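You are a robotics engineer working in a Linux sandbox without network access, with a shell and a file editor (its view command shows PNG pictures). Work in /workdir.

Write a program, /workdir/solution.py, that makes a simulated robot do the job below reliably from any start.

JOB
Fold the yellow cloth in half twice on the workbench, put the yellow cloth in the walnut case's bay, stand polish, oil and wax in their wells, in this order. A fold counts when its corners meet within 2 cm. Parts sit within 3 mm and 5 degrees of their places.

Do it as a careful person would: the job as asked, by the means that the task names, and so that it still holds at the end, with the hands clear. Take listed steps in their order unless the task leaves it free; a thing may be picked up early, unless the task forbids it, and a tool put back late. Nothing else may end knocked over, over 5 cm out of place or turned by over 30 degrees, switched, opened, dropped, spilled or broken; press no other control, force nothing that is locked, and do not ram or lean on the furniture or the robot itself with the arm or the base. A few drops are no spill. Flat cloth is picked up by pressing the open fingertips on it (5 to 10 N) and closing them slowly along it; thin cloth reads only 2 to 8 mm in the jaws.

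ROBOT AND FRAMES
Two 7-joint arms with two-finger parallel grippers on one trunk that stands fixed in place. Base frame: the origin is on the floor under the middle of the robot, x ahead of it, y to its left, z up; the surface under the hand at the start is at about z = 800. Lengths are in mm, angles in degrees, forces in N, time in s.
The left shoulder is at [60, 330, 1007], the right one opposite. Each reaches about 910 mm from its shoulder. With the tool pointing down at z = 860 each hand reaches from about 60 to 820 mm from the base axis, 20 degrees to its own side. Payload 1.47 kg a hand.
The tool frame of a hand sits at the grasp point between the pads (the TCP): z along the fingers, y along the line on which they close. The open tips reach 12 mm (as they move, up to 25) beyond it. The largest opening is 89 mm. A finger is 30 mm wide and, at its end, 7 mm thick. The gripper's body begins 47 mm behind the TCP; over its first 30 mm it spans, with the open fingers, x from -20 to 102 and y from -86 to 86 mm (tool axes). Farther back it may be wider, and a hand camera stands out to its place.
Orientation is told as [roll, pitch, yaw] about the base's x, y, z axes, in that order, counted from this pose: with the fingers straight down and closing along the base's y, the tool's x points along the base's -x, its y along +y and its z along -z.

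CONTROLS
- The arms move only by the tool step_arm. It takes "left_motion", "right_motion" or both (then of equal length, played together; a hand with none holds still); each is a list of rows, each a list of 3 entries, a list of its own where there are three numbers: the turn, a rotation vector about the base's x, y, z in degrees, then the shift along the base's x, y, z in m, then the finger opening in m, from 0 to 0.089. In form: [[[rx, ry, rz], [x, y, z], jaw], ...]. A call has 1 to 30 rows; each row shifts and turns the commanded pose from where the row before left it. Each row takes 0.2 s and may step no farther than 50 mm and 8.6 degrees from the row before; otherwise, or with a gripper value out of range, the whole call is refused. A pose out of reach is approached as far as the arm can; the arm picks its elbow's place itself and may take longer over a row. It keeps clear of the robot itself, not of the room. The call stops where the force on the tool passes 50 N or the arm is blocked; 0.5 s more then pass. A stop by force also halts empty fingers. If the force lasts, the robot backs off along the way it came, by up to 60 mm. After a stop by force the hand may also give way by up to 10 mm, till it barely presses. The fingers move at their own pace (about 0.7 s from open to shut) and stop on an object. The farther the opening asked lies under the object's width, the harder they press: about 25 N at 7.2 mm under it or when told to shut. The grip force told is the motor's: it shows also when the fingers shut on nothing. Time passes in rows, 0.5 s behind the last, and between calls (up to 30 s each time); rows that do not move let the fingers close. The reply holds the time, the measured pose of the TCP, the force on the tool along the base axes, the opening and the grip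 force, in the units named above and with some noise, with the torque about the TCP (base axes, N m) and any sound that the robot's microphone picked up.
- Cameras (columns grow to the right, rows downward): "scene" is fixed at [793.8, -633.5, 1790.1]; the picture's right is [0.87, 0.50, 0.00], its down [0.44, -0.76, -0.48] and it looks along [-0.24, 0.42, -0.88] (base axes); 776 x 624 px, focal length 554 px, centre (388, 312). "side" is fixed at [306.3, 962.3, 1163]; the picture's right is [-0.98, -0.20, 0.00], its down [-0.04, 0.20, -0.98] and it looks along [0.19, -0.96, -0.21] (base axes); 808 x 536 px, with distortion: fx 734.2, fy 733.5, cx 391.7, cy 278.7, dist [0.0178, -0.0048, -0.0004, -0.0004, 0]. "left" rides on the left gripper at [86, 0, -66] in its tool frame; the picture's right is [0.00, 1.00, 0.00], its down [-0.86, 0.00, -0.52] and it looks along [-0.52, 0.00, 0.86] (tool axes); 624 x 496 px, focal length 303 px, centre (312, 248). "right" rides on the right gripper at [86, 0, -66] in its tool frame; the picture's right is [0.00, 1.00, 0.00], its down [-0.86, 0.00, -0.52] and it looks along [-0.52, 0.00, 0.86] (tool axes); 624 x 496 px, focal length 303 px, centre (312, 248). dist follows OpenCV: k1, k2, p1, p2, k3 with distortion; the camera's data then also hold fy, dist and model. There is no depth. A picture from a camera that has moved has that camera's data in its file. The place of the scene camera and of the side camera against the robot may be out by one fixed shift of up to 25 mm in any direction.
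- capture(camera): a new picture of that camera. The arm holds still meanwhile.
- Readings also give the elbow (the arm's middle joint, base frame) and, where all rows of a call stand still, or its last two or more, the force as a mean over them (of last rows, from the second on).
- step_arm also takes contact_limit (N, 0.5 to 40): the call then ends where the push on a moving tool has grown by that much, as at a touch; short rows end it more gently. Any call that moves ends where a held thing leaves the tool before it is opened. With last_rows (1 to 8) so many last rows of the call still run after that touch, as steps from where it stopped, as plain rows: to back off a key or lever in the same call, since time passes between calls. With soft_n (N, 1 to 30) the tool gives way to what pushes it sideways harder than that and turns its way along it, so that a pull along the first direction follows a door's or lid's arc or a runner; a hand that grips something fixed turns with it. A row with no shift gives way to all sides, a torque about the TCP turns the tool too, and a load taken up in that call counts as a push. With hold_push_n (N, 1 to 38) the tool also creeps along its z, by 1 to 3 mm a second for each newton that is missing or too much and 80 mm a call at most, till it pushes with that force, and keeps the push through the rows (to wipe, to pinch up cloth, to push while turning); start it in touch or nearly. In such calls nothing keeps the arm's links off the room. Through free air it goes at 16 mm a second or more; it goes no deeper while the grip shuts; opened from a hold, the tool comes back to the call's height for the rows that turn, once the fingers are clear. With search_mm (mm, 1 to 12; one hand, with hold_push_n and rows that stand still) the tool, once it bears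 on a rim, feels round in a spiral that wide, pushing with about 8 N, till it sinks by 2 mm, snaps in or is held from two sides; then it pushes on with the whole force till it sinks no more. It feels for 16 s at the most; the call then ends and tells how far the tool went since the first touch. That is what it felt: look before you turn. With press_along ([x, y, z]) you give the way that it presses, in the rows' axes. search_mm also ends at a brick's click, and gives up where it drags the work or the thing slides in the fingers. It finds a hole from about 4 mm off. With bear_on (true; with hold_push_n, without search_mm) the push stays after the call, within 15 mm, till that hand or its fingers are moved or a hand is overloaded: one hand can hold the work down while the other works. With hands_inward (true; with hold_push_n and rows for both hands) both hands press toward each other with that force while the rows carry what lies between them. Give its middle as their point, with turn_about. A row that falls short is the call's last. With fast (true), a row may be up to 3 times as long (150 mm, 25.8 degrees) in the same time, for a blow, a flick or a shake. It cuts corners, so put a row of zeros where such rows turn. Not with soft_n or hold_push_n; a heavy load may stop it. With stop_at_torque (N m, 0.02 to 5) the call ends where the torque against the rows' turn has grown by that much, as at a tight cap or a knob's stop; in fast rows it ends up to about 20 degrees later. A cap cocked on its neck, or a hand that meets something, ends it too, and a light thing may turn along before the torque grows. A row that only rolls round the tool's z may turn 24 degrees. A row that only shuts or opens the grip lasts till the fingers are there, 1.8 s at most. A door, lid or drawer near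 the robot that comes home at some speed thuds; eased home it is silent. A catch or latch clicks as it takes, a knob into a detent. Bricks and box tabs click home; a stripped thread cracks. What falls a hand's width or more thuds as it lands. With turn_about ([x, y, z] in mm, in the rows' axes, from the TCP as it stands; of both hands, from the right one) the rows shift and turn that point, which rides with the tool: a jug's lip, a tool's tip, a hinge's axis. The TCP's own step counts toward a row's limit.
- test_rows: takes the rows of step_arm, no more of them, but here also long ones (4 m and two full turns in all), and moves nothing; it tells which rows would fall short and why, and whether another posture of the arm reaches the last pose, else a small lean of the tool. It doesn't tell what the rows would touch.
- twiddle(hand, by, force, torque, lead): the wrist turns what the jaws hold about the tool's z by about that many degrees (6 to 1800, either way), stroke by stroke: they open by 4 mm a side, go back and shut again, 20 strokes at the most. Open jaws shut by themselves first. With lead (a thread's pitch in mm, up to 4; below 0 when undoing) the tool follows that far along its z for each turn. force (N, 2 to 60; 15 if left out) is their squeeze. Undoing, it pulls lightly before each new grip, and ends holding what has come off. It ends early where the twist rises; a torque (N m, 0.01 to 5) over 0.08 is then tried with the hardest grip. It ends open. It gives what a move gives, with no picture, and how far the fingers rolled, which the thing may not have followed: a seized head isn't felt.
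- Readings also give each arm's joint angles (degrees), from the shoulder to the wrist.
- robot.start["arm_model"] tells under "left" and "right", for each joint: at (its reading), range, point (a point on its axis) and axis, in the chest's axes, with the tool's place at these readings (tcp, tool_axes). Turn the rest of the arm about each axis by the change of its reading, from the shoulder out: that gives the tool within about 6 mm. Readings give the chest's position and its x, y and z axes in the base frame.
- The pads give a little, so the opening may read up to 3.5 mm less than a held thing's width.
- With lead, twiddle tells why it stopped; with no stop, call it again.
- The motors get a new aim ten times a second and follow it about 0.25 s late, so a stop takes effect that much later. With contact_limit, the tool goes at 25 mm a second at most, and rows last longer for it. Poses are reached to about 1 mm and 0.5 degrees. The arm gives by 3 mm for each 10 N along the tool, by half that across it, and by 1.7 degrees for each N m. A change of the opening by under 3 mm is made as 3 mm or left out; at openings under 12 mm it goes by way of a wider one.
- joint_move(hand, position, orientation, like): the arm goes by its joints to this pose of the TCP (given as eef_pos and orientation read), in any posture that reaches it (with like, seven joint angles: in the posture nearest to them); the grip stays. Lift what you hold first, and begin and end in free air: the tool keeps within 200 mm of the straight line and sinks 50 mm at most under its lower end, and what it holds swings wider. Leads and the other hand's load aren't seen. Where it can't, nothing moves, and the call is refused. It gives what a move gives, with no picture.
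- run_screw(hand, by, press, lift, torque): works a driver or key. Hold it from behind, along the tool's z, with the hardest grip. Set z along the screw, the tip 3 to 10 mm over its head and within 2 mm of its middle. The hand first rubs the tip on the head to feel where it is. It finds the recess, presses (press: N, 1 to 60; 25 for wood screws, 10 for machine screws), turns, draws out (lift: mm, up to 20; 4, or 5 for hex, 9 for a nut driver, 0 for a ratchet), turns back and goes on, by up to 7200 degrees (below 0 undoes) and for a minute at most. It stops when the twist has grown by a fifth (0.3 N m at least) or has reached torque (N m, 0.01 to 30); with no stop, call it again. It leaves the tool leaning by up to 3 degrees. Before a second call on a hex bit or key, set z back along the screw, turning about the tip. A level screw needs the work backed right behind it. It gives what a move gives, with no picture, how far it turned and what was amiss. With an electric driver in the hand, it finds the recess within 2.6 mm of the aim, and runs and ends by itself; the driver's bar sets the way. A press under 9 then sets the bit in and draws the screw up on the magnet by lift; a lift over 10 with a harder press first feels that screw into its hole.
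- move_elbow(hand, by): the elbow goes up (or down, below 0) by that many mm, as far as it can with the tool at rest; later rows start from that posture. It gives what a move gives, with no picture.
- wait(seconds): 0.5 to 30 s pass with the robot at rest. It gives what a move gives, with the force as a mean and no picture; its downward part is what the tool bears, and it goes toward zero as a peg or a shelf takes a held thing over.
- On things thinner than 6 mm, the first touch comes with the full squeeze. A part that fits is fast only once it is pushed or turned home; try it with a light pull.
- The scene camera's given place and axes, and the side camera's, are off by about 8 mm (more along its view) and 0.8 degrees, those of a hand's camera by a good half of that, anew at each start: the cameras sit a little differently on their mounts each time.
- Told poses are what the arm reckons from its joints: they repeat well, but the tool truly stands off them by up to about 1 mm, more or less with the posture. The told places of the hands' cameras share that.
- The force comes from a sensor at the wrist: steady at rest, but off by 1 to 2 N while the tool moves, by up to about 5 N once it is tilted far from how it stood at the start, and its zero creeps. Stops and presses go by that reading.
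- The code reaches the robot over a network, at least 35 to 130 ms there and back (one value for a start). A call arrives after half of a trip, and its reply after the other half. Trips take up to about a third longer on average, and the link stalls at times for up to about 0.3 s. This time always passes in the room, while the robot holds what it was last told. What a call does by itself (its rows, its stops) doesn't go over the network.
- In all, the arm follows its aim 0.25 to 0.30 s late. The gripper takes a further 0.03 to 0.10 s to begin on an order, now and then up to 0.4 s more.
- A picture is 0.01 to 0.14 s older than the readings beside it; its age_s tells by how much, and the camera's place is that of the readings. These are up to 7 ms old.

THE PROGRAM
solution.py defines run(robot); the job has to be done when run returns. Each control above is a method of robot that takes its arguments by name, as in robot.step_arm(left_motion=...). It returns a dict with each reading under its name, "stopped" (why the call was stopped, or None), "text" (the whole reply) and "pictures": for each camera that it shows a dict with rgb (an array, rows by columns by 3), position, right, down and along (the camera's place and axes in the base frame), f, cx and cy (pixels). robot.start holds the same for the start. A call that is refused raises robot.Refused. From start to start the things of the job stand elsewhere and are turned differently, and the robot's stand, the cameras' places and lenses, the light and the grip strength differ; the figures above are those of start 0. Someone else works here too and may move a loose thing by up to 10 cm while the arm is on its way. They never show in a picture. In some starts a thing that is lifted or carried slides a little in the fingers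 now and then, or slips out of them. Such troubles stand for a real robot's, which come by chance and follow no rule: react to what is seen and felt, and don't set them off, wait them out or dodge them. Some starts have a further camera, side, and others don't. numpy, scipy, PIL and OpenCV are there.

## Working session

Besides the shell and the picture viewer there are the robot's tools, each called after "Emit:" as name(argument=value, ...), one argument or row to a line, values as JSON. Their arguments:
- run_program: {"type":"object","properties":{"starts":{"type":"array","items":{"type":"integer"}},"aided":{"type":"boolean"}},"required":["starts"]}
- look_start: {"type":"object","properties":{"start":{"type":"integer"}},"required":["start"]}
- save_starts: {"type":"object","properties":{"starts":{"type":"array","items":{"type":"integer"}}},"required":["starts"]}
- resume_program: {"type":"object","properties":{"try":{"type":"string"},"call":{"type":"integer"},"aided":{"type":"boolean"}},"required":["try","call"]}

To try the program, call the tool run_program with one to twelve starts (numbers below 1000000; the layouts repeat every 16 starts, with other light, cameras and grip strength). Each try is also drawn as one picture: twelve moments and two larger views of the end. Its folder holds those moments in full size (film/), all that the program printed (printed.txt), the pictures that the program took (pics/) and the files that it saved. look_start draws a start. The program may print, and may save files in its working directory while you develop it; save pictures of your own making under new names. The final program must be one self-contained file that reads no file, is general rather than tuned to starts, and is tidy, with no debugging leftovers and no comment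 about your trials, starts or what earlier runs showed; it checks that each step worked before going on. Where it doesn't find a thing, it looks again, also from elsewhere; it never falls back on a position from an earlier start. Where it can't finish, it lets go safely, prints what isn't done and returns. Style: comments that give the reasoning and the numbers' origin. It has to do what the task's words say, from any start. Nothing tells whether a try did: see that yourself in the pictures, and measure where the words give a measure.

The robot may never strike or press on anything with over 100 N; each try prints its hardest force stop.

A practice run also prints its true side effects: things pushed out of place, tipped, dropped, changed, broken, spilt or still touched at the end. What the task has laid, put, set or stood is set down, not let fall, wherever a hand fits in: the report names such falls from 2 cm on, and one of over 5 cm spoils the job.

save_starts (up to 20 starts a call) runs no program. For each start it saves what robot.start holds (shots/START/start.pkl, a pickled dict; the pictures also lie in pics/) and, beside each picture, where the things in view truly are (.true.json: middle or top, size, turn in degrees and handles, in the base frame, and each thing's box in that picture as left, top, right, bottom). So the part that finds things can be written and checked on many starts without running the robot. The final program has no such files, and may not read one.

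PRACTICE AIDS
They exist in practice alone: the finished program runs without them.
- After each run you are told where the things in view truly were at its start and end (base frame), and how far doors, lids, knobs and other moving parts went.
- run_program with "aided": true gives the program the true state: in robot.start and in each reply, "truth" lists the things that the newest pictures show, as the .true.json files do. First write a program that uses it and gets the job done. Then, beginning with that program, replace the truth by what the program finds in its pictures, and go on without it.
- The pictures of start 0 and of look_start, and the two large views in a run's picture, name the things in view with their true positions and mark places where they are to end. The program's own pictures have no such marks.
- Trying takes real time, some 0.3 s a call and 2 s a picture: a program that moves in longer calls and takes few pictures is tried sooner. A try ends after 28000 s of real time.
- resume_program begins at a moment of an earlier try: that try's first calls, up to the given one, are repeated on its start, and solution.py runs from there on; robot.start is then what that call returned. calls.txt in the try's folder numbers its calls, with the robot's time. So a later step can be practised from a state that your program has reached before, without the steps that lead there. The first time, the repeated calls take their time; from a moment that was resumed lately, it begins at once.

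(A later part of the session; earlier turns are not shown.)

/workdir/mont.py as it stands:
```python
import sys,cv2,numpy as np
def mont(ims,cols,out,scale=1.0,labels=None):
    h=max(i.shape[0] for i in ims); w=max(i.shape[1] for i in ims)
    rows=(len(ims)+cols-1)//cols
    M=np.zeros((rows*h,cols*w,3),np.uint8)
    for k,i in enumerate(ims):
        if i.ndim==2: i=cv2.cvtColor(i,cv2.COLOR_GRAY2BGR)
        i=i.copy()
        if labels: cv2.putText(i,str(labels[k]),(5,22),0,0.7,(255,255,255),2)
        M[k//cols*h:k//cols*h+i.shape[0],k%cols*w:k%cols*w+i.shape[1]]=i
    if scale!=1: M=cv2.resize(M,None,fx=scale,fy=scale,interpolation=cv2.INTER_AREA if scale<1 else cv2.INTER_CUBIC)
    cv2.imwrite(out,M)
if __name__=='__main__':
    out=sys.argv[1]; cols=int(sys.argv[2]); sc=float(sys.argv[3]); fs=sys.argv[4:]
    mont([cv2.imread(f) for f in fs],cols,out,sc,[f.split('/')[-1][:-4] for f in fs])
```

View /workdir/v/scene.png

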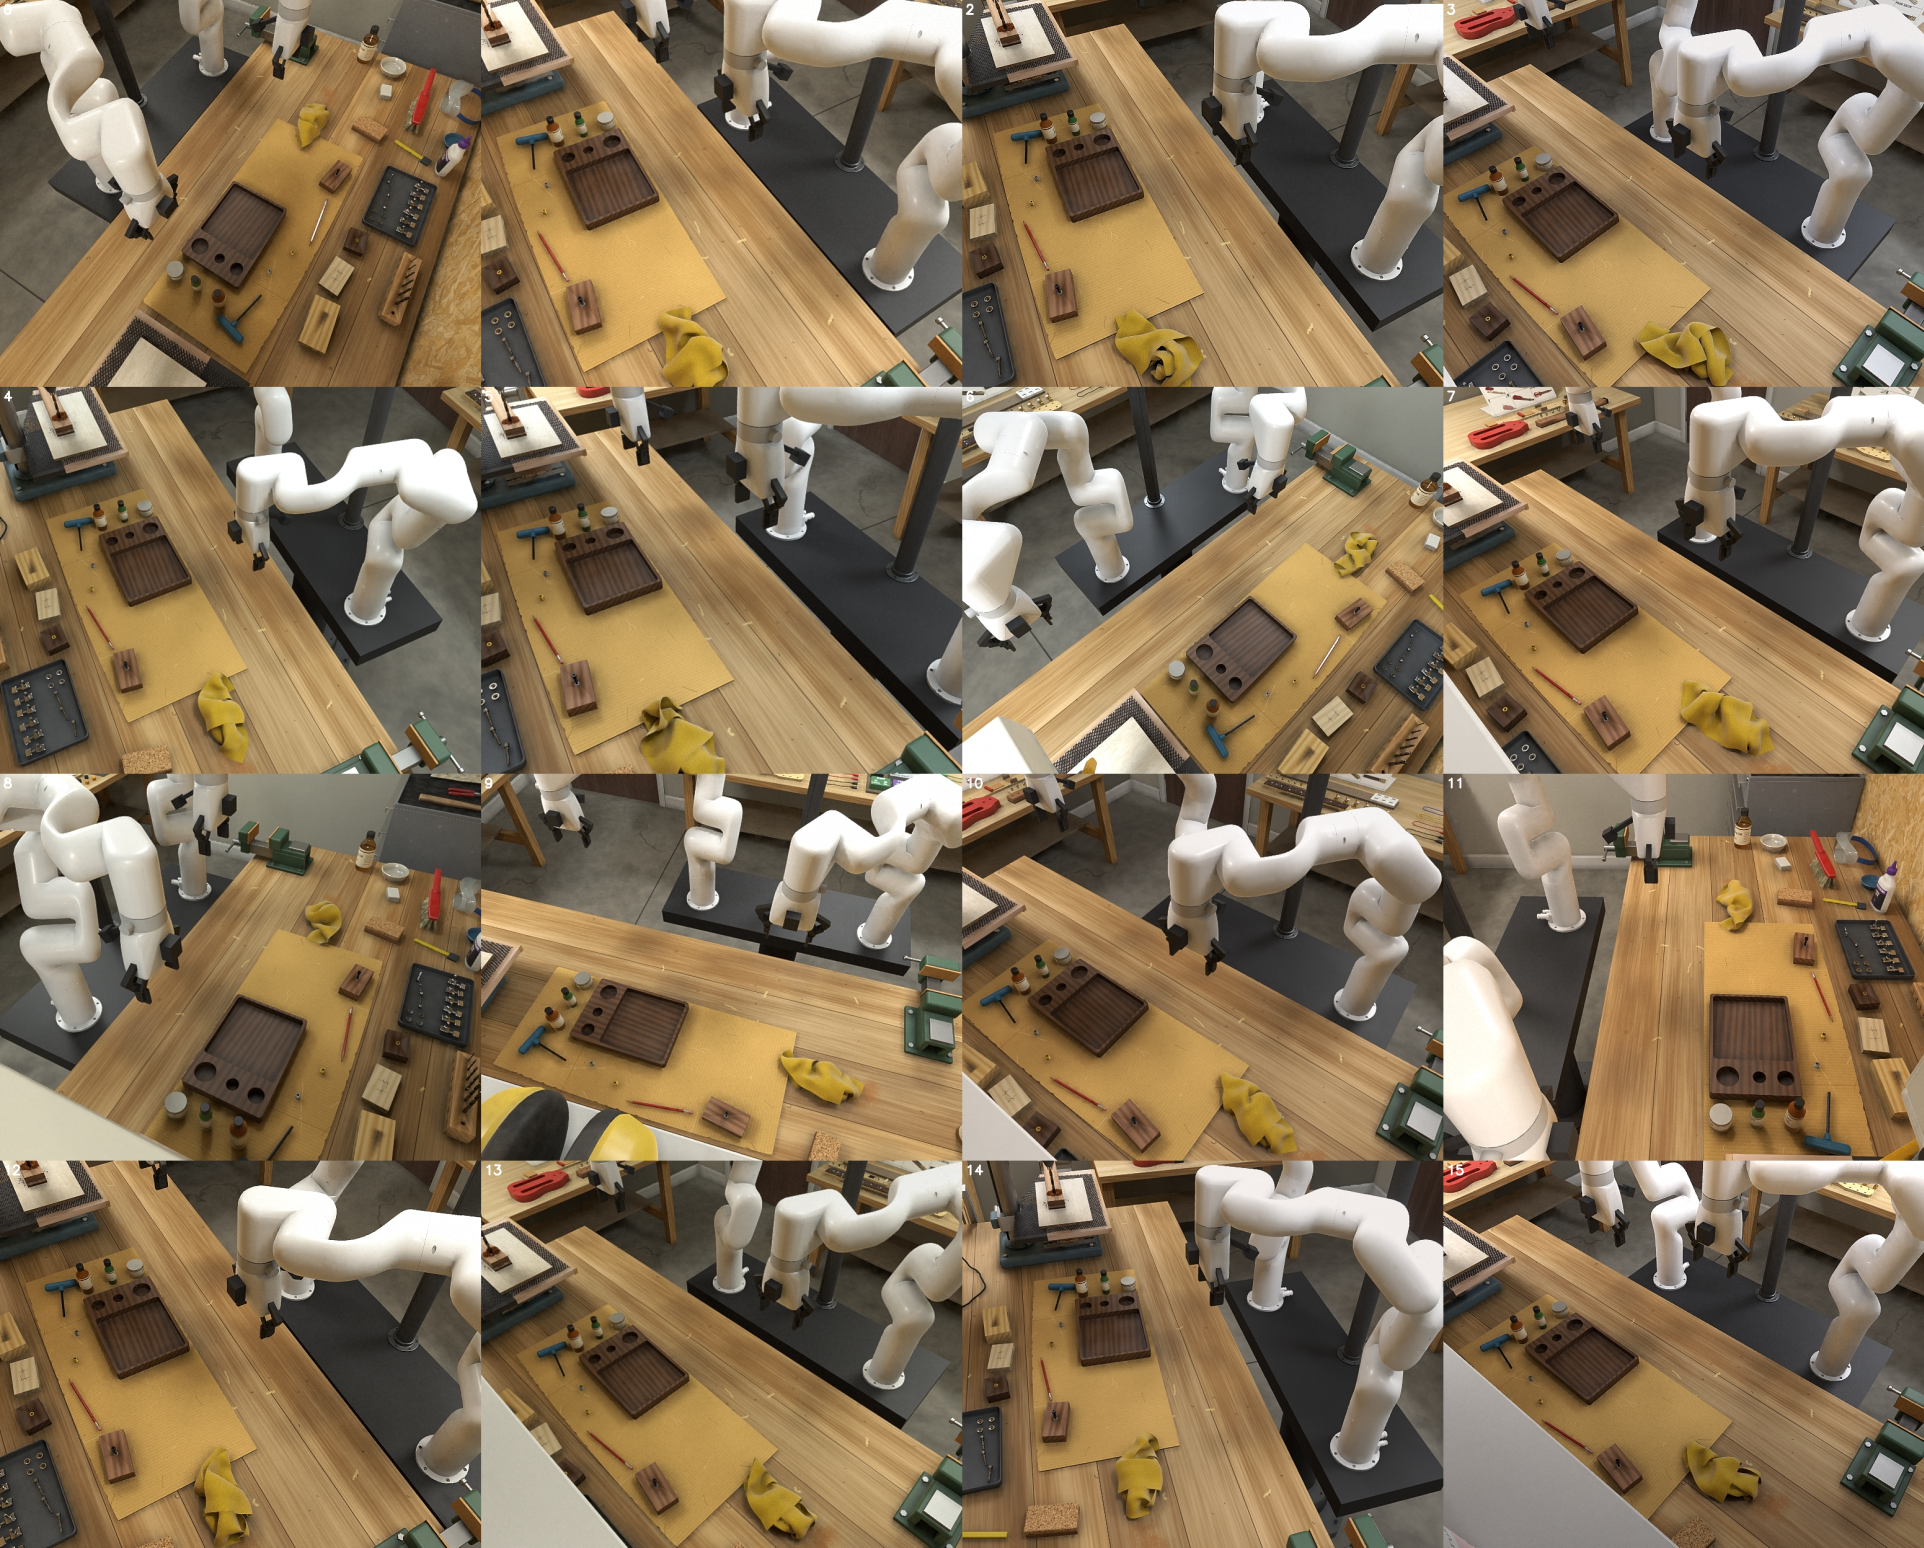

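View /workdir/v/left.png

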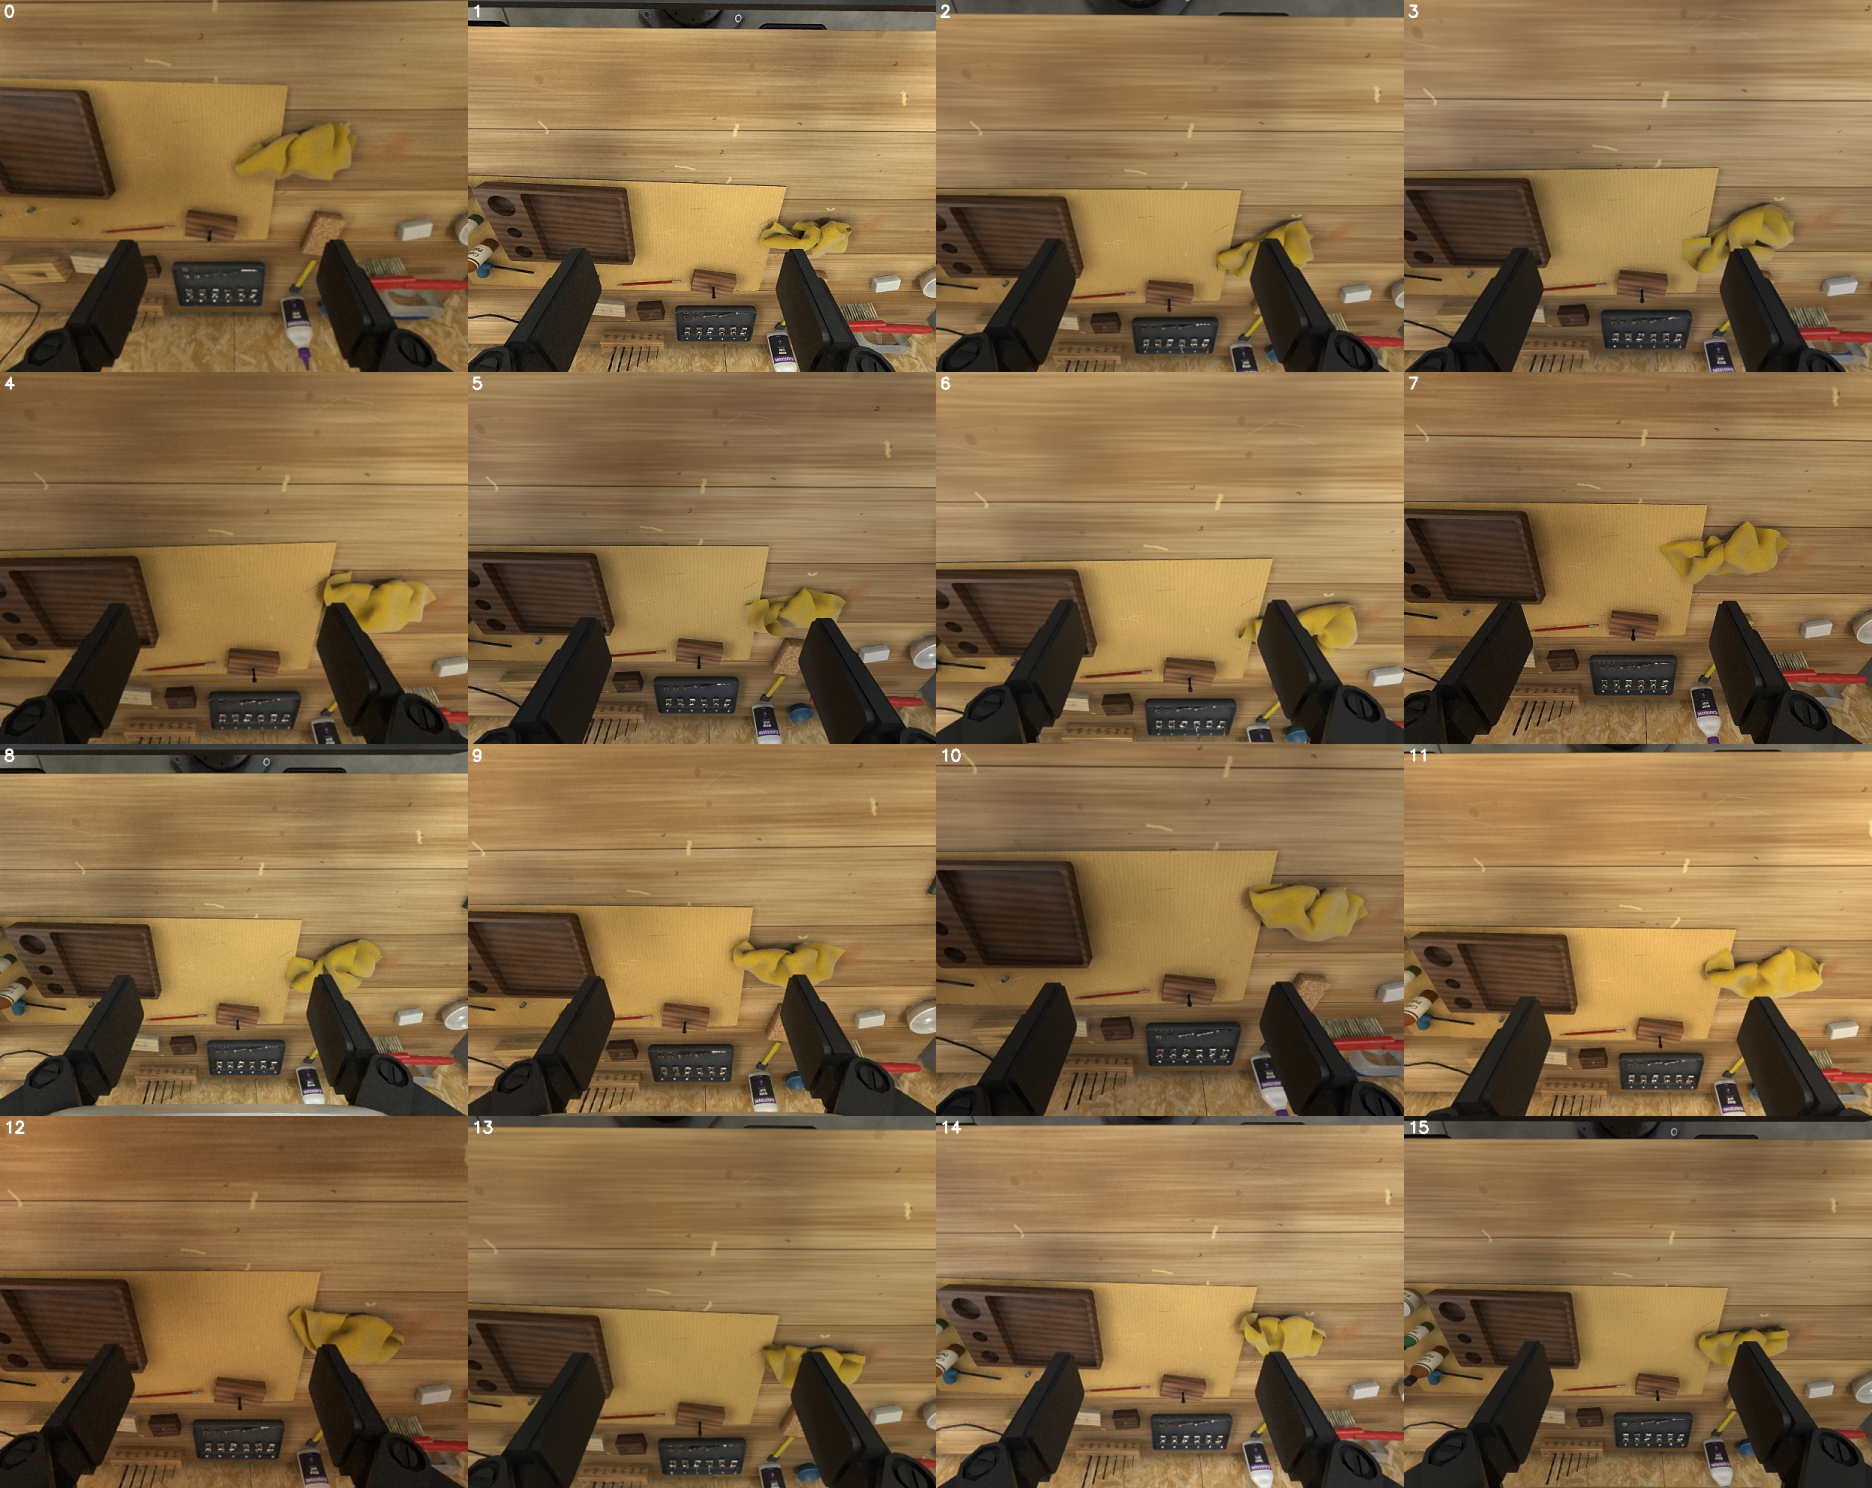

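```bash
cd /workdir; python3 -c "
import json,glob,pickle
for s in range(16):
    T={}
    for f in glob.glob(f'shots/{s}/pics/*.true.json'):
        for t in json.load(open(f))['things']: T[t['name']]=t
    d=pickle.load(open(f'shots/{s}/start.pkl','rb'))
    print('==',s,d['left_eef_pos'],d['right_eef_pos'],d['pictures']['scene']['position'],d['pictures']['scene']['f'],'dist' in d['pictures']['scene'],'dist' in d['pictures']['left'], 'dist' in d['pictures']['right'])
    for n,t in T.items():
        if n=='yellow cloth': print('  cloth',t['centre'],t['top_z'],t['lies_open'],t['own_corners'])
        elif any(k in n for k in ['walnut','polish','oil','wax','cardboard','workbench','mahog']): print('  ',n[:18],[int(x) for x in t.get('centre',t.get('top'))],[int(x) for x in t['size']],t['yaw'])
    print('   others',[ (n,[int(x) for x in t['centre']]) for n,t in T.items() if not any(k in n for k in ['yellow','walnut','polish','oil','wax','cardboard','workbench','mahog','insert','bolt','plywood','chuck','grip mat'])])
"
```

```text
== 0 [497.3, 70.8, 1136.0] [444.7, -461.4, 1065.5] [ 793.8 -633.5 1790.1] 553.9 False False False
  cloth [577.0, 200.0, 822.0] 852.0 0.21 [[623.0, 234.0, 801.0], [542.0, 296.0, 801.0], [626.0, 258.0, 815.0], [552.0, 113.0, 805.0]]
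   workbench [460, -80, 802] [1040, 520] -90.0
   walnut case's bay [559, -274, 812] [190, 184] -92.0
   walnut case [558, -314, 818] [284, 200, 28] -92.0
   guitar polish bott [623, -512, 854] [35, 35, 100] -89.0
   fretboard oil bott [548, -509, 846] [27, 27, 85] -86.0
   fret wax tin [473, -506, 822] [48, 48, 37] -92.0
   cardboard sheet [622, -236, 802] [780, 350, 4] -92.0
   mahogany trial blo [743, 19, 818] [110, 56, 27] -100.0
   others [('long hex key', [699, -505, 814])]
== 1 [319.7, 27.1, 1138.0] [365.2, -284.3, 1144.8] [ 721.1  594.3 1768.7] 750.1 False False False
  cloth [592.0, 291.0, 824.0] 863.0 0.22 [[634.0, 300.0, 801.0], [585.0, 385.0, 801.0], [659.0, 342.0, 801.0], [552.0, 189.0, 804.0]]
   workbench [460, -30, 802] [1040, 520] -90.0
   walnut case's bay [563, -225, 812] [190, 184] -93.0
   walnut case [561, -265, 818] [284, 200, 28] -93.0
   guitar polish bott [625, -463, 854] [35, 35, 100] -89.0
   fretboard oil bott [550, -459, 846] [27, 27, 85] -86.0
   fret wax tin [475, -456, 822] [48, 48, 37] -93.0
   cardboard sheet [625, -187, 802] [780, 350, 4] -92.0
   others []
== 2 [376.9, 107.5, 1094.7] [298.8, -651.9, 1065.8] [ 718.4  691.6 1704.3] 707.8 False False False
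  cloth [652.0, 329.0, 820.0] 868.0 0.21 [[688.0, 338.0, 801.0], [626.0, 420.0, 801.0], [705.0, 352.0, 801.0], [667.0, 214.0, 805.0]]
   workbench [510, 20, 802] [1040, 520] -90.0
   walnut case's bay [622, -184, 812] [190, 184] -91.0
   walnut case [621, -224, 818] [284, 200, 28] -91.0
   guitar polish bott [691, -420, 854] [35, 35, 100] -87.0
   fretboard oil bott [616, -419, 846] [27, 27, 85] -84.0
   fret wax tin [541, -418, 822] [48, 48, 37] -91.0
   others [('drill press table', [695, -756, 954]), ('drill quill', [700, -750, 1240])]
== 3 [377.7, 103.6, 1087.2] [294.2, -654.5, 1070.9] [ 884.2  551.8 1721.7] 683.7 False False False
  cloth [605.0, 319.0, 820.0] 860.0 0.23 [[644.0, 340.0, 801.0], [573.0, 413.0, 801.0], [623.0, 360.0, 827.0], [622.0, 197.0, 804.0]]
   workbench [460, 20, 802] [1040, 520] -90.0
   walnut case's bay [579, -184, 812] [190, 184] -90.0
   walnut case [579, -224, 818] [284, 200, 28] -90.0
   guitar polish bott [653, -419, 854] [35, 35, 100] -86.0
   fretboard oil bott [578, -420, 846] [27, 27, 85] -83.0
   fret wax tin [503, -420, 822] [48, 48, 37] -90.0
   others [('drill press table', [645, -756, 954]), ('drill quill', [650, -750, 1240])]
== 4 [407.9, 218.5, 1063.6] [454.8, -662.4, 1095.0] [ 827.3  989.8 2091.2] 857.2 False False False
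  cloth [609.0, 487.0, 821.0] 860.0 0.21 [[653.0, 499.0, 801.0], [613.0, 612.0, 801.0], [661.0, 513.0, 827.0], [551.0, 401.0, 801.0]]
   workbench [510, 170, 802] [1040, 520] -90.0
   walnut case's bay [617, -36, 812] [190, 184] -89.0
   walnut case [618, -76, 818] [284, 200, 28] -89.0
   guitar polish bott [695, -270, 854] [35, 35, 100] -85.0
   fretboard oil bott [620, -271, 846] [27, 27, 85] -82.0
   fret wax tin [545, -273, 822] [48, 48, 37] -89.0
   cardboard sheet [677, 5, 802] [780, 350, 4] -88.0
   others [('drill press table', [695, -606, 954]), ('drill quill', [700, -600, 1240]), ('guitar neck', [702, -863, 996])]
== 5 [391.7, -4.0, 1119.3] [469.3, -441.4, 1057.4] [ 809.7  628.1 1622.4] 767.5 False False False
  cloth [669.0, 200.0, 817.0] 866.0 0.22 [[698.0, 209.0, 801.0], [650.0, 285.0, 801.0], [712.0, 264.0, 805.0], [630.0, 132.0, 811.0]]
   workbench [510, -130, 802] [1040, 520] -90.0
   walnut case's bay [622, -310, 812] [190, 184] -91.0
   walnut case [621, -350, 818] [284, 200, 28] -91.0
   guitar polish bott [692, -546, 854] [35, 35, 100] -87.0
   fretboard oil bott [617, -545, 846] [27, 27, 85] -84.0
   fret wax tin [542, -545, 822] [48, 48, 37] -91.0
   cardboard sheet [683, -271, 802] [780, 350, 4] -90.0
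   others [('right bench drawer', [471, -480, 678]), ('long hex key', [769, -538, 814])]
== 6 [383.6, 76.9, 1052.9] [298.3, -651.3, 1068.3] [ 845.4 -583.8 1830. ] 567.4 False False False
  cloth [651.0, 343.0, 819.0] 860.0 0.21 [[699.0, 365.0, 801.0], [617.0, 427.0, 801.0], [708.0, 338.0, 812.0], [635.0, 221.0, 805.0]]
   workbench [510, 20, 802] [1040, 520] -90.0
   walnut case's bay [614, -183, 812] [190, 184] -90.0
   walnut case [614, -223, 818] [284, 200, 28] -90.0
   guitar polish bott [688, -417, 854] [35, 35, 100] -86.0
   fretboard oil bott [613, -418, 846] [27, 27, 85] -83.0
   fret wax tin [538, -418, 822] [48, 48, 37] -90.0
   cardboard sheet [674, -142, 802] [780, 350, 4] -89.0
   others [('left bench drawer', [472, 250, 678]), ('drill press table', [695, -757, 954]), ('drill quill', [700, -750, 1240])]
== 7 [461.9, 27.7, 1134.7] [253.2, -680.9, 1051.0] [ 978.6  437.4 1663.4] 632.3 False False False
  cloth [602.0, 224.0, 819.0] 855.0 0.26 [[644.0, 247.0, 801.0], [580.0, 339.0, 801.0], [634.0, 304.0, 816.0], [589.0, 79.0, 804.0]]
   workbench [510, -80, 802] [1040, 520] -90.0
   walnut case's bay [617, -268, 812] [190, 184] -91.0
   walnut case [617, -308, 818] [284, 200, 28] -91.0
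   guitar polish bott [687, -504, 854] [35, 35, 100] -87.0
   fretboard oil bott [612, -503, 846] [27, 27, 85] -84.0
   fret wax tin [537, -502, 822] [48, 48, 37] -91.0
   others []
== 8 [318.0, 37.6, 1155.2] [405.6, -365.9, 1085.0] [ 762.  -769.7 1640.7] 647.5 False False False
  cloth [575.0, 291.0, 822.0] 861.0 0.23 [[617.0, 304.0, 801.0], [558.0, 395.0, 801.0], [597.0, 330.0, 832.0], [554.0, 180.0, 805.0]]
   workbench [460, -30, 802] [1040, 520] -90.0
   walnut case's bay [564, -243, 812] [190, 184] -91.0
   walnut case [563, -283, 818] [284, 200, 28] -91.0
   guitar polish bott [631, -479, 854] [35, 35, 100] -88.0
   fretboard oil bott [556, -477, 846] [27, 27, 85] -85.0
   fret wax tin [481, -475, 822] [48, 48, 37] -91.0
   cardboard sheet [626, -204, 802] [780, 350, 4] -91.0
   others [('right bench drawer', [422, -380, 678]), ('long hex key', [707, -472, 814])]
== 9 [462.5, 14.8, 1112.2] [235.5, -690.2, 1067.4] [1080.4   13.3 1824.3] 610.7 False False False
  cloth [680.0, 196.0, 823.0] 857.0 0.21 [[731.0, 216.0, 801.0], [656.0, 312.0, 801.0], [735.0, 246.0, 824.0], [640.0, 72.0, 805.0]]
   workbench [560, -130, 802] [1040, 520] -90.0
   walnut case's bay [659, -322, 812] [190, 184] -92.0
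   walnut case [657, -362, 818] [284, 200, 28] -92.0
   guitar polish bott [724, -559, 854] [35, 35, 100] -88.0
   fretboard oil bott [649, -557, 846] [27, 27, 85] -85.0
   fret wax tin [574, -555, 822] [48, 48, 37] -92.0
   others []
== 10 [462.7, 14.9, 1111.9] [264.4, -674.4, 1107.3] [ 938.   377.4 1751.1] 654.7 False False False
  cloth [561.0, 266.0, 823.0] 860.0 0.22 [[610.0, 275.0, 801.0], [569.0, 387.0, 801.0], [623.0, 303.0, 808.0], [513.0, 222.0, 801.0]]
   workbench [460, -30, 802] [1040, 520] -90.0
   walnut case's bay [572, -240, 812] [190, 184] -90.0
   walnut case [572, -280, 818] [284, 200, 28] -90.0
   guitar polish bott [645, -475, 854] [35, 35, 100] -87.0
   fretboard oil bott [570, -475, 846] [27, 27, 85] -84.0
   fret wax tin [495, -475, 822] [48, 48, 37] -90.0
   mahogany trial blo [747, 59, 818] [110, 56, 27] -98.0
   cardboard sheet [634, -200, 802] [780, 350, 4] -90.0
   others [('drill quill', [650, -800, 1240]), ('drill press table', [645, -806, 954]), ('pencil', [771, -111, 808])]
== 11 [385.7, 71.1, 1120.6] [301.2, -650.0, 1141.2] [ 490.7 -845.6 1704.3] 727.1 False False False
  cloth [626.0, 340.0, 820.0] 851.0 0.24 [[664.0, 367.0, 801.0], [594.0, 449.0, 811.0], [676.0, 392.0, 819.0], [563.0, 245.0, 804.0]]
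   workbench [510, 20, 802] [1040, 520] -90.0
   walnut case's bay [627, -177, 812] [190, 184] -91.0
   walnut case [626, -217, 818] [284, 200, 28] -91.0
   guitar polish bott [694, -414, 854] [35, 35, 100] -88.0
   fretboard oil bott [619, -412, 846] [27, 27, 85] -85.0
   fret wax tin [544, -410, 822] [48, 48, 37] -91.0
   others [('drill quill', [700, -750, 1240]), ('drill press table', [695, -757, 954])]
== 12 [389.5, -37.6, 1087.0] [409.4, -498.4, 1147.0] [ 713.3  458.7 1802.1] 744.9 False False False
  cloth [585.0, 186.0, 826.0] 867.0 0.2 [[636.0, 189.0, 801.0], [589.0, 273.0, 801.0], [632.0, 197.0, 840.0], [557.0, 75.0, 805.0]]
   workbench [460, -130, 802] [1040, 520] -90.0
   walnut case's bay [570, -317, 812] [190, 184] -91.0
   walnut case [570, -357, 818] [284, 200, 28] -91.0
   guitar polish bott [641, -553, 854] [35, 35, 100] -87.0
   fretboard oil bott [566, -552, 846] [27, 27, 85] -84.0
   fret wax tin [491, -551, 822] [48, 48, 37] -91.0
   cardboard sheet [632, -278, 802] [780, 350, 4] -90.0
   mahogany trial blo [747, -19, 818] [110, 56, 27] -99.0
   others []
== 13 [371.7, 123.3, 1084.0] [303.9, -647.6, 1056.7] [ 959.4  509.1 1743.5] 657.1 False False False
  cloth [637.0, 355.0, 818.0] 849.0 0.19 [[681.0, 365.0, 801.0], [628.0, 442.0, 801.0], [701.0, 376.0, 816.0], [593.0, 258.0, 805.0]]
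   workbench [510, 20, 802] [1040, 520] -90.0
   walnut case's bay [615, -166, 812] [190, 184] -93.0
   walnut case [613, -206, 818] [284, 200, 28] -93.0
   guitar polish bott [675, -405, 854] [35, 35, 100] -90.0
   fretboard oil bott [600, -401, 846] [27, 27, 85] -87.0
   fret wax tin [525, -396, 822] [48, 48, 37] -93.0
   others [('drill press table', [695, -757, 954]), ('left bench drawer', [472, 250, 678]), ('drill quill', [700, -750, 1240])]
== 14 [386.0, 67.1, 1136.9] [294.3, -655.0, 1150.0] [ 703.4 1031.  1862.7] 850.7 False False False
  cloth [618.0, 313.0, 825.0] 862.0 0.19 [[671.0, 320.0, 801.0], [614.0, 402.0, 801.0], [674.0, 351.0, 827.0], [574.0, 215.0, 806.0]]
   workbench [510, 20, 802] [1040, 520] -90.0
   walnut case's bay [604, -192, 812] [190, 184] -93.0
   walnut case [602, -232, 818] [284, 200, 28] -93.0
   guitar polish bott [666, -430, 854] [35, 35, 100] -89.0
   fretboard oil bott [592, -427, 846] [27, 27, 85] -86.0
   fret wax tin [517, -424, 822] [48, 48, 37] -93.0
   others [('drill quill', [700, -750, 1240])]
== 15 [318.3, 33.8, 1155.0] [371.1, -276.5, 1127.2] [ 966.7  434.9 1737.4] 653.1 False False False
  cloth [593.0, 286.0, 818.0] 848.0 0.2 [[627.0, 301.0, 801.0], [558.0, 373.0, 801.0], [647.0, 325.0, 804.0], [567.0, 175.0, 808.0]]
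   workbench [460, -30, 802] [1040, 520] -90.0
   walnut case's bay [558, -211, 812] [190, 184] -92.0
   walnut case [557, -251, 818] [284, 200, 28] -92.0
   guitar polish bott [625, -448, 854] [35, 35, 100] -88.0
   fretboard oil bott [550, -446, 846] [27, 27, 85] -85.0
   fret wax tin [475, -444, 822] [48, 48, 37] -92.0
   cardboard sheet [620, -173, 802] [780, 350, 4] -91.0
   others []
```

```bash
cd /workdir; python3 -c "
from mont import *
import json
ims=[]
for s in range(16):
    im=cv2.imread(f'shots/{s}/pics/000_scene.png')
    t=[t for t in json.load(open(f'shots/{s}/pics/000_scene.true.json'))['things'] if t['name']=='yellow cloth'][0]
    b=t['box']; cx=(b[0]+b[2])//2; cy=(b[1]+b[3])//2
    c=cv2.getRectSubPix(im,(170,150),(cx,cy))
    ims.append(cv2.resize(c,None,fx=2.6,fy=2.6,interpolation=cv2.INTER_CUBIC))
mont(ims,4,'v/a.png',1,list(range(16)))
"; ls shots/*/pics/000_side.png | wc -l
```

```text
16
```

View /workdir/v/a.png

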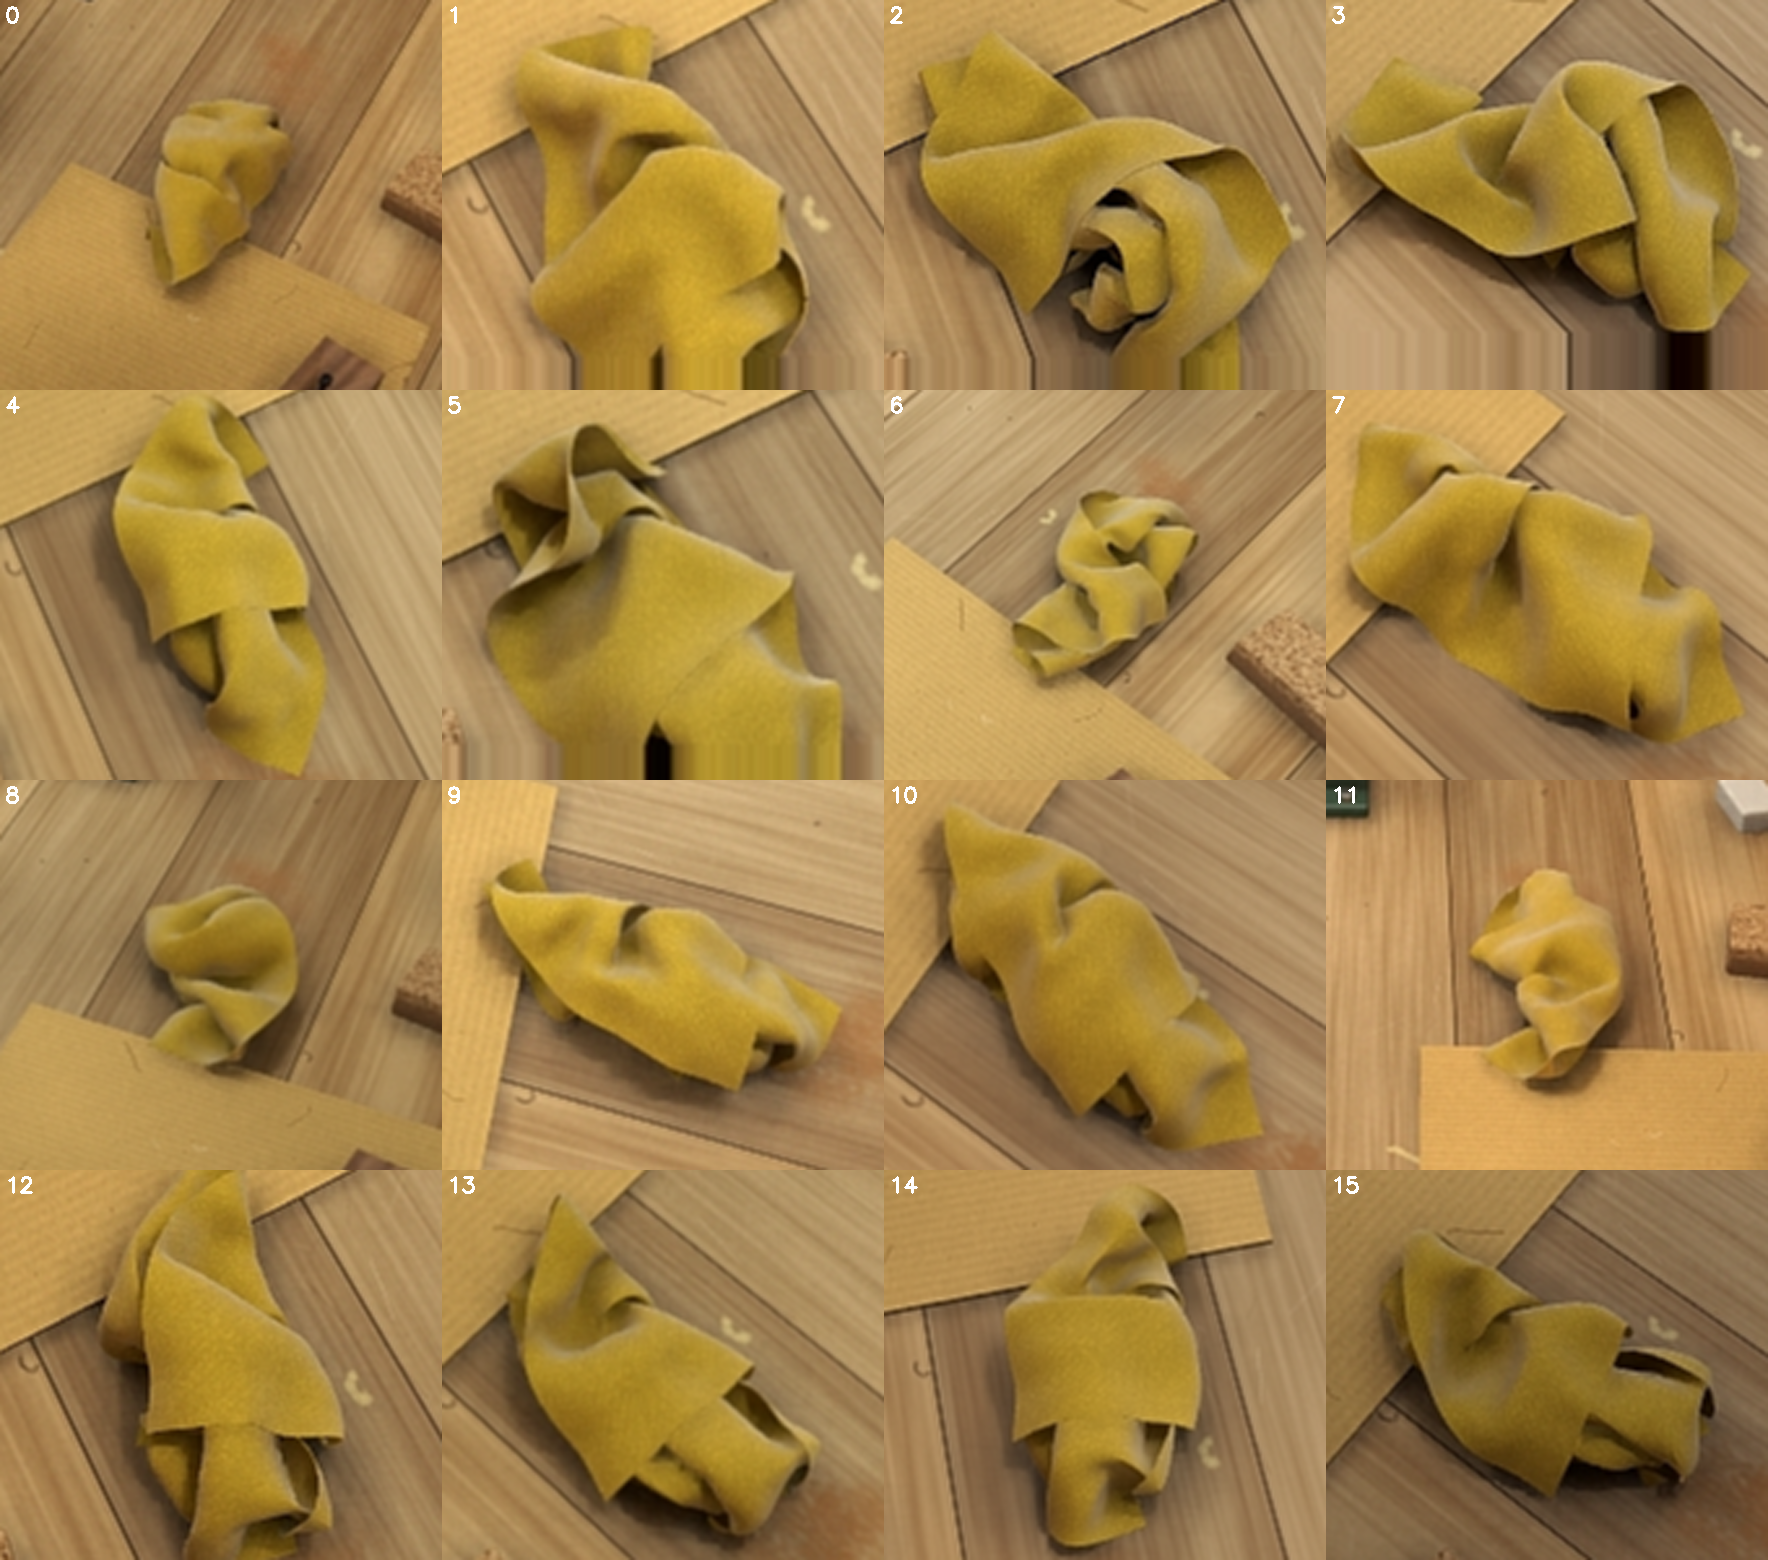

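```bash
cd /workdir; cat > geo.py <<'E'
import numpy as np, cv2, json, pickle, glob
def load_pic(path):
    d=json.load(open(path[:-4]+'.json')); d={k:(np.array(v) if isinstance(v,list) else v) for k,v in d.items()}
    d['rgb']=cv2.imread(path)[:,:,::-1].copy(); return d
def project(p,P):
    P=np.asarray(P,float)-p['position']
    z=P@p['along']; x=P@p['right']/z; y=P@p['down']/z
    if 'dist' in p:
        k1,k2,p1,p2,k3=p['dist']; r2=x*x+y*y; g=1+k1*r2+k2*r2**2+k3*r2**3
        x,y=x*g+2*p1*x*y+p2*(r2+2*x*x), y*g+p1*(r2+2*y*y)+2*p2*x*y
    u=np.stack([p['cx']+p['f']*x,p['cy']+p.get('fy',p['f'])*y],-1)
    u[z<=0]=-1e4
    return u
def ortho(p,x0,x1,y0,y1,z=800,res=1.0):
    # picture up = +x, left = +y
    xs=np.arange(x1,x0,-res); ys=np.arange(y1,y0,-res)
    X,Y=np.meshgrid(xs,ys,indexing='ij')
    u=project(p,np.stack([X,Y,np.full_like(X,z)],-1)).astype(np.float32)
    return cv2.remap(p['rgb'][:,:,::-1].copy(),u[...,0],u[...,1],cv2.INTER_CUBIC)
def truth(s):
    T={}
    for f in glob.glob(f'shots/{s}/pics/*.true.json'):
        for t in json.load(open(f))['things']: T[t['name']]=t
    return T
def start(s): return pickle.load(open(f'shots/{s}/start.pkl','rb'))
E
python3 -c "
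from geo import *
from mont import *
ims=[]
for s in [0,4,6,9,11,14]:
    d=start(s)
    im=ortho(d['pictures']['scene'],100,1050,-750,900,800,2.0)
    for x in range(100,1051,100): cv2.putText(im,str(x),(0,int((1050-x)/2)),0,0.4,(255,255,255)); cv2.line(im,(0,int((1050-x)/2)),(2000,int((1050-x)/2)),(255,255,255),1) if x%200==0 else 0
    for y in range(-600,901,200): cv2.putText(im,str(y),(int((900-y)/2),470),0,0.4,(255,255,255)); cv2.line(im,(int((900-y)/2),0),(int((900-y)/2),2000),(255,255,255),1)
    ims.append(im)
mont(ims,2,'v/a.png',1,[0,4,6,9,11,14])
for s in range(16):
    d=start(s); print(s,{c:(p['rgb'].shape,p['f']) for c,p in d['pictures'].items()}, d['pictures']['side']['position'], d['arm_model']['left']['point'][0], d['chest position'])
"
```

```text
0 {'scene': ((624, 776, 3), 553.9), 'right': ((496, 624, 3), 302.7), 'left': ((496, 624, 3), 302.7), 'side': ((536, 808, 3), 734.2)} [ 306.3  962.3 1163. ] [60.0, 330.0, 0.0] [0.0, 0.0, 1007.0]
1 {'scene': ((624, 776, 3), 750.1), 'right': ((496, 624, 3), 302.7), 'left': ((496, 624, 3), 302.7), 'side': ((536, 808, 3), 734.2)} [ 746.9  932.3 1233.4] [60.0, 330.0, 0.0] [-0.0, -0.0, 1006.9]
2 {'scene': ((624, 776, 3), 707.8), 'right': ((496, 624, 3), 302.7), 'left': ((496, 624, 3), 302.7), 'side': ((536, 808, 3), 734.2)} [ 233.4  917.9 1369.3] [60.0, 330.0, 0.0] [-0.0, -0.1, 1006.9]
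3 {'scene': ((624, 776, 3), 683.7), 'right': ((496, 624, 3), 302.7), 'left': ((496, 624, 3), 302.7), 'side': ((536, 808, 3), 564.8)} [ 390.4  968.2 1293.8] [60.0, 330.0, 0.0] [-0.1, -0.1, 1007.0]
4 {'scene': ((624, 776, 3), 857.2), 'right': ((496, 624, 3), 302.7), 'left': ((496, 624, 3), 302.7), 'side': ((536, 808, 3), 734.2)} [1015.8 1000.4 1322.9] [60.0, 330.0, 0.0] [0.0, 0.2, 1006.9]
5 {'scene': ((624, 776, 3), 767.5), 'right': ((496, 624, 3), 302.7), 'left': ((496, 624, 3), 302.7), 'side': ((536, 808, 3), 734.2)} [ 298.8  895.6 1218.4] [60.0, 330.0, 0.0] [0.2, 0.1, 1006.8]
6 {'scene': ((624, 776, 3), 567.4), 'right': ((496, 624, 3), 302.7), 'left': ((496, 624, 3), 302.7), 'side': ((536, 808, 3), 734.2)} [ 301.4 1330.  1254.9] [60.0, 330.0, 0.0] [0.0, -0.1, 1007.0]
7 {'scene': ((624, 776, 3), 632.3), 'right': ((496, 624, 3), 302.7), 'left': ((496, 624, 3), 302.7), 'side': ((536, 808, 3), 734.2)} [ 127.6  830.7 1241.3] [60.0, 330.0, 0.0] [-0.1, -0.0, 1007.1]
8 {'scene': ((624, 776, 3), 647.5), 'right': ((496, 624, 3), 302.7), 'left': ((496, 624, 3), 302.7), 'side': ((536, 808, 3), 734.2)} [ 679.7  949.6 1254. ] [60.0, 330.0, 0.0] [-0.1, 0.2, 1007.0]
9 {'scene': ((624, 776, 3), 610.7), 'right': ((496, 624, 3), 302.7), 'left': ((496, 624, 3), 302.7), 'side': ((536, 808, 3), 734.2)} [ 821.4  810.4 1214.9] [60.0, 330.0, 0.0] [0.0, 0.1, 1007.0]
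10 {'scene': ((624, 776, 3), 654.7), 'right': ((496, 624, 3), 302.7), 'left': ((496, 624, 3), 302.7), 'side': ((536, 808, 3), 734.2)} [ 743.3 1191.4 1427.5] [60.0, 330.0, 0.0] [-0.1, 0.0, 1007.1]
11 {'scene': ((624, 776, 3), 727.1), 'right': ((496, 624, 3), 302.7), 'left': ((496, 624, 3), 302.7), 'side': ((536, 808, 3), 686.4)} [ 918.1  830.7 1370.1] [60.0, 330.0, 0.0] [0.0, -0.0, 1007.0]
12 {'scene': ((624, 776, 3), 744.9), 'right': ((496, 624, 3), 302.7), 'left': ((496, 624, 3), 302.7), 'side': ((536, 808, 3), 626.2)} [ 323.5  892.8 1264.9] [60.0, 330.0, 0.0] [0.0, 0.0, 1007.2]
13 {'scene': ((624, 776, 3), 657.1), 'right': ((496, 624, 3), 302.7), 'left': ((496, 624, 3), 302.7), 'side': ((536, 808, 3), 734.2)} [ 462.3  998.5 1176.3] [60.0, 330.0, 0.0] [-0.1, -0.1, 1007.1]
14 {'scene': ((624, 776, 3), 850.7), 'right': ((496, 624, 3), 302.7), 'left': ((496, 624, 3), 302.7), 'side': ((536, 808, 3), 494.9)} [ 251.3  907.8 1404. ] [60.0, 330.0, 0.0] [-0.1, -0.1, 1006.9]
15 {'scene': ((624, 776, 3), 653.1), 'right': ((496, 624, 3), 302.7), 'left': ((496, 624, 3), 302.7), 'side': ((536, 808, 3), 734.2)} [ 873.2  843.8 1328.9] [60.0, 330.0, 0.0] [-0.0, -0.0, 1006.8]
```

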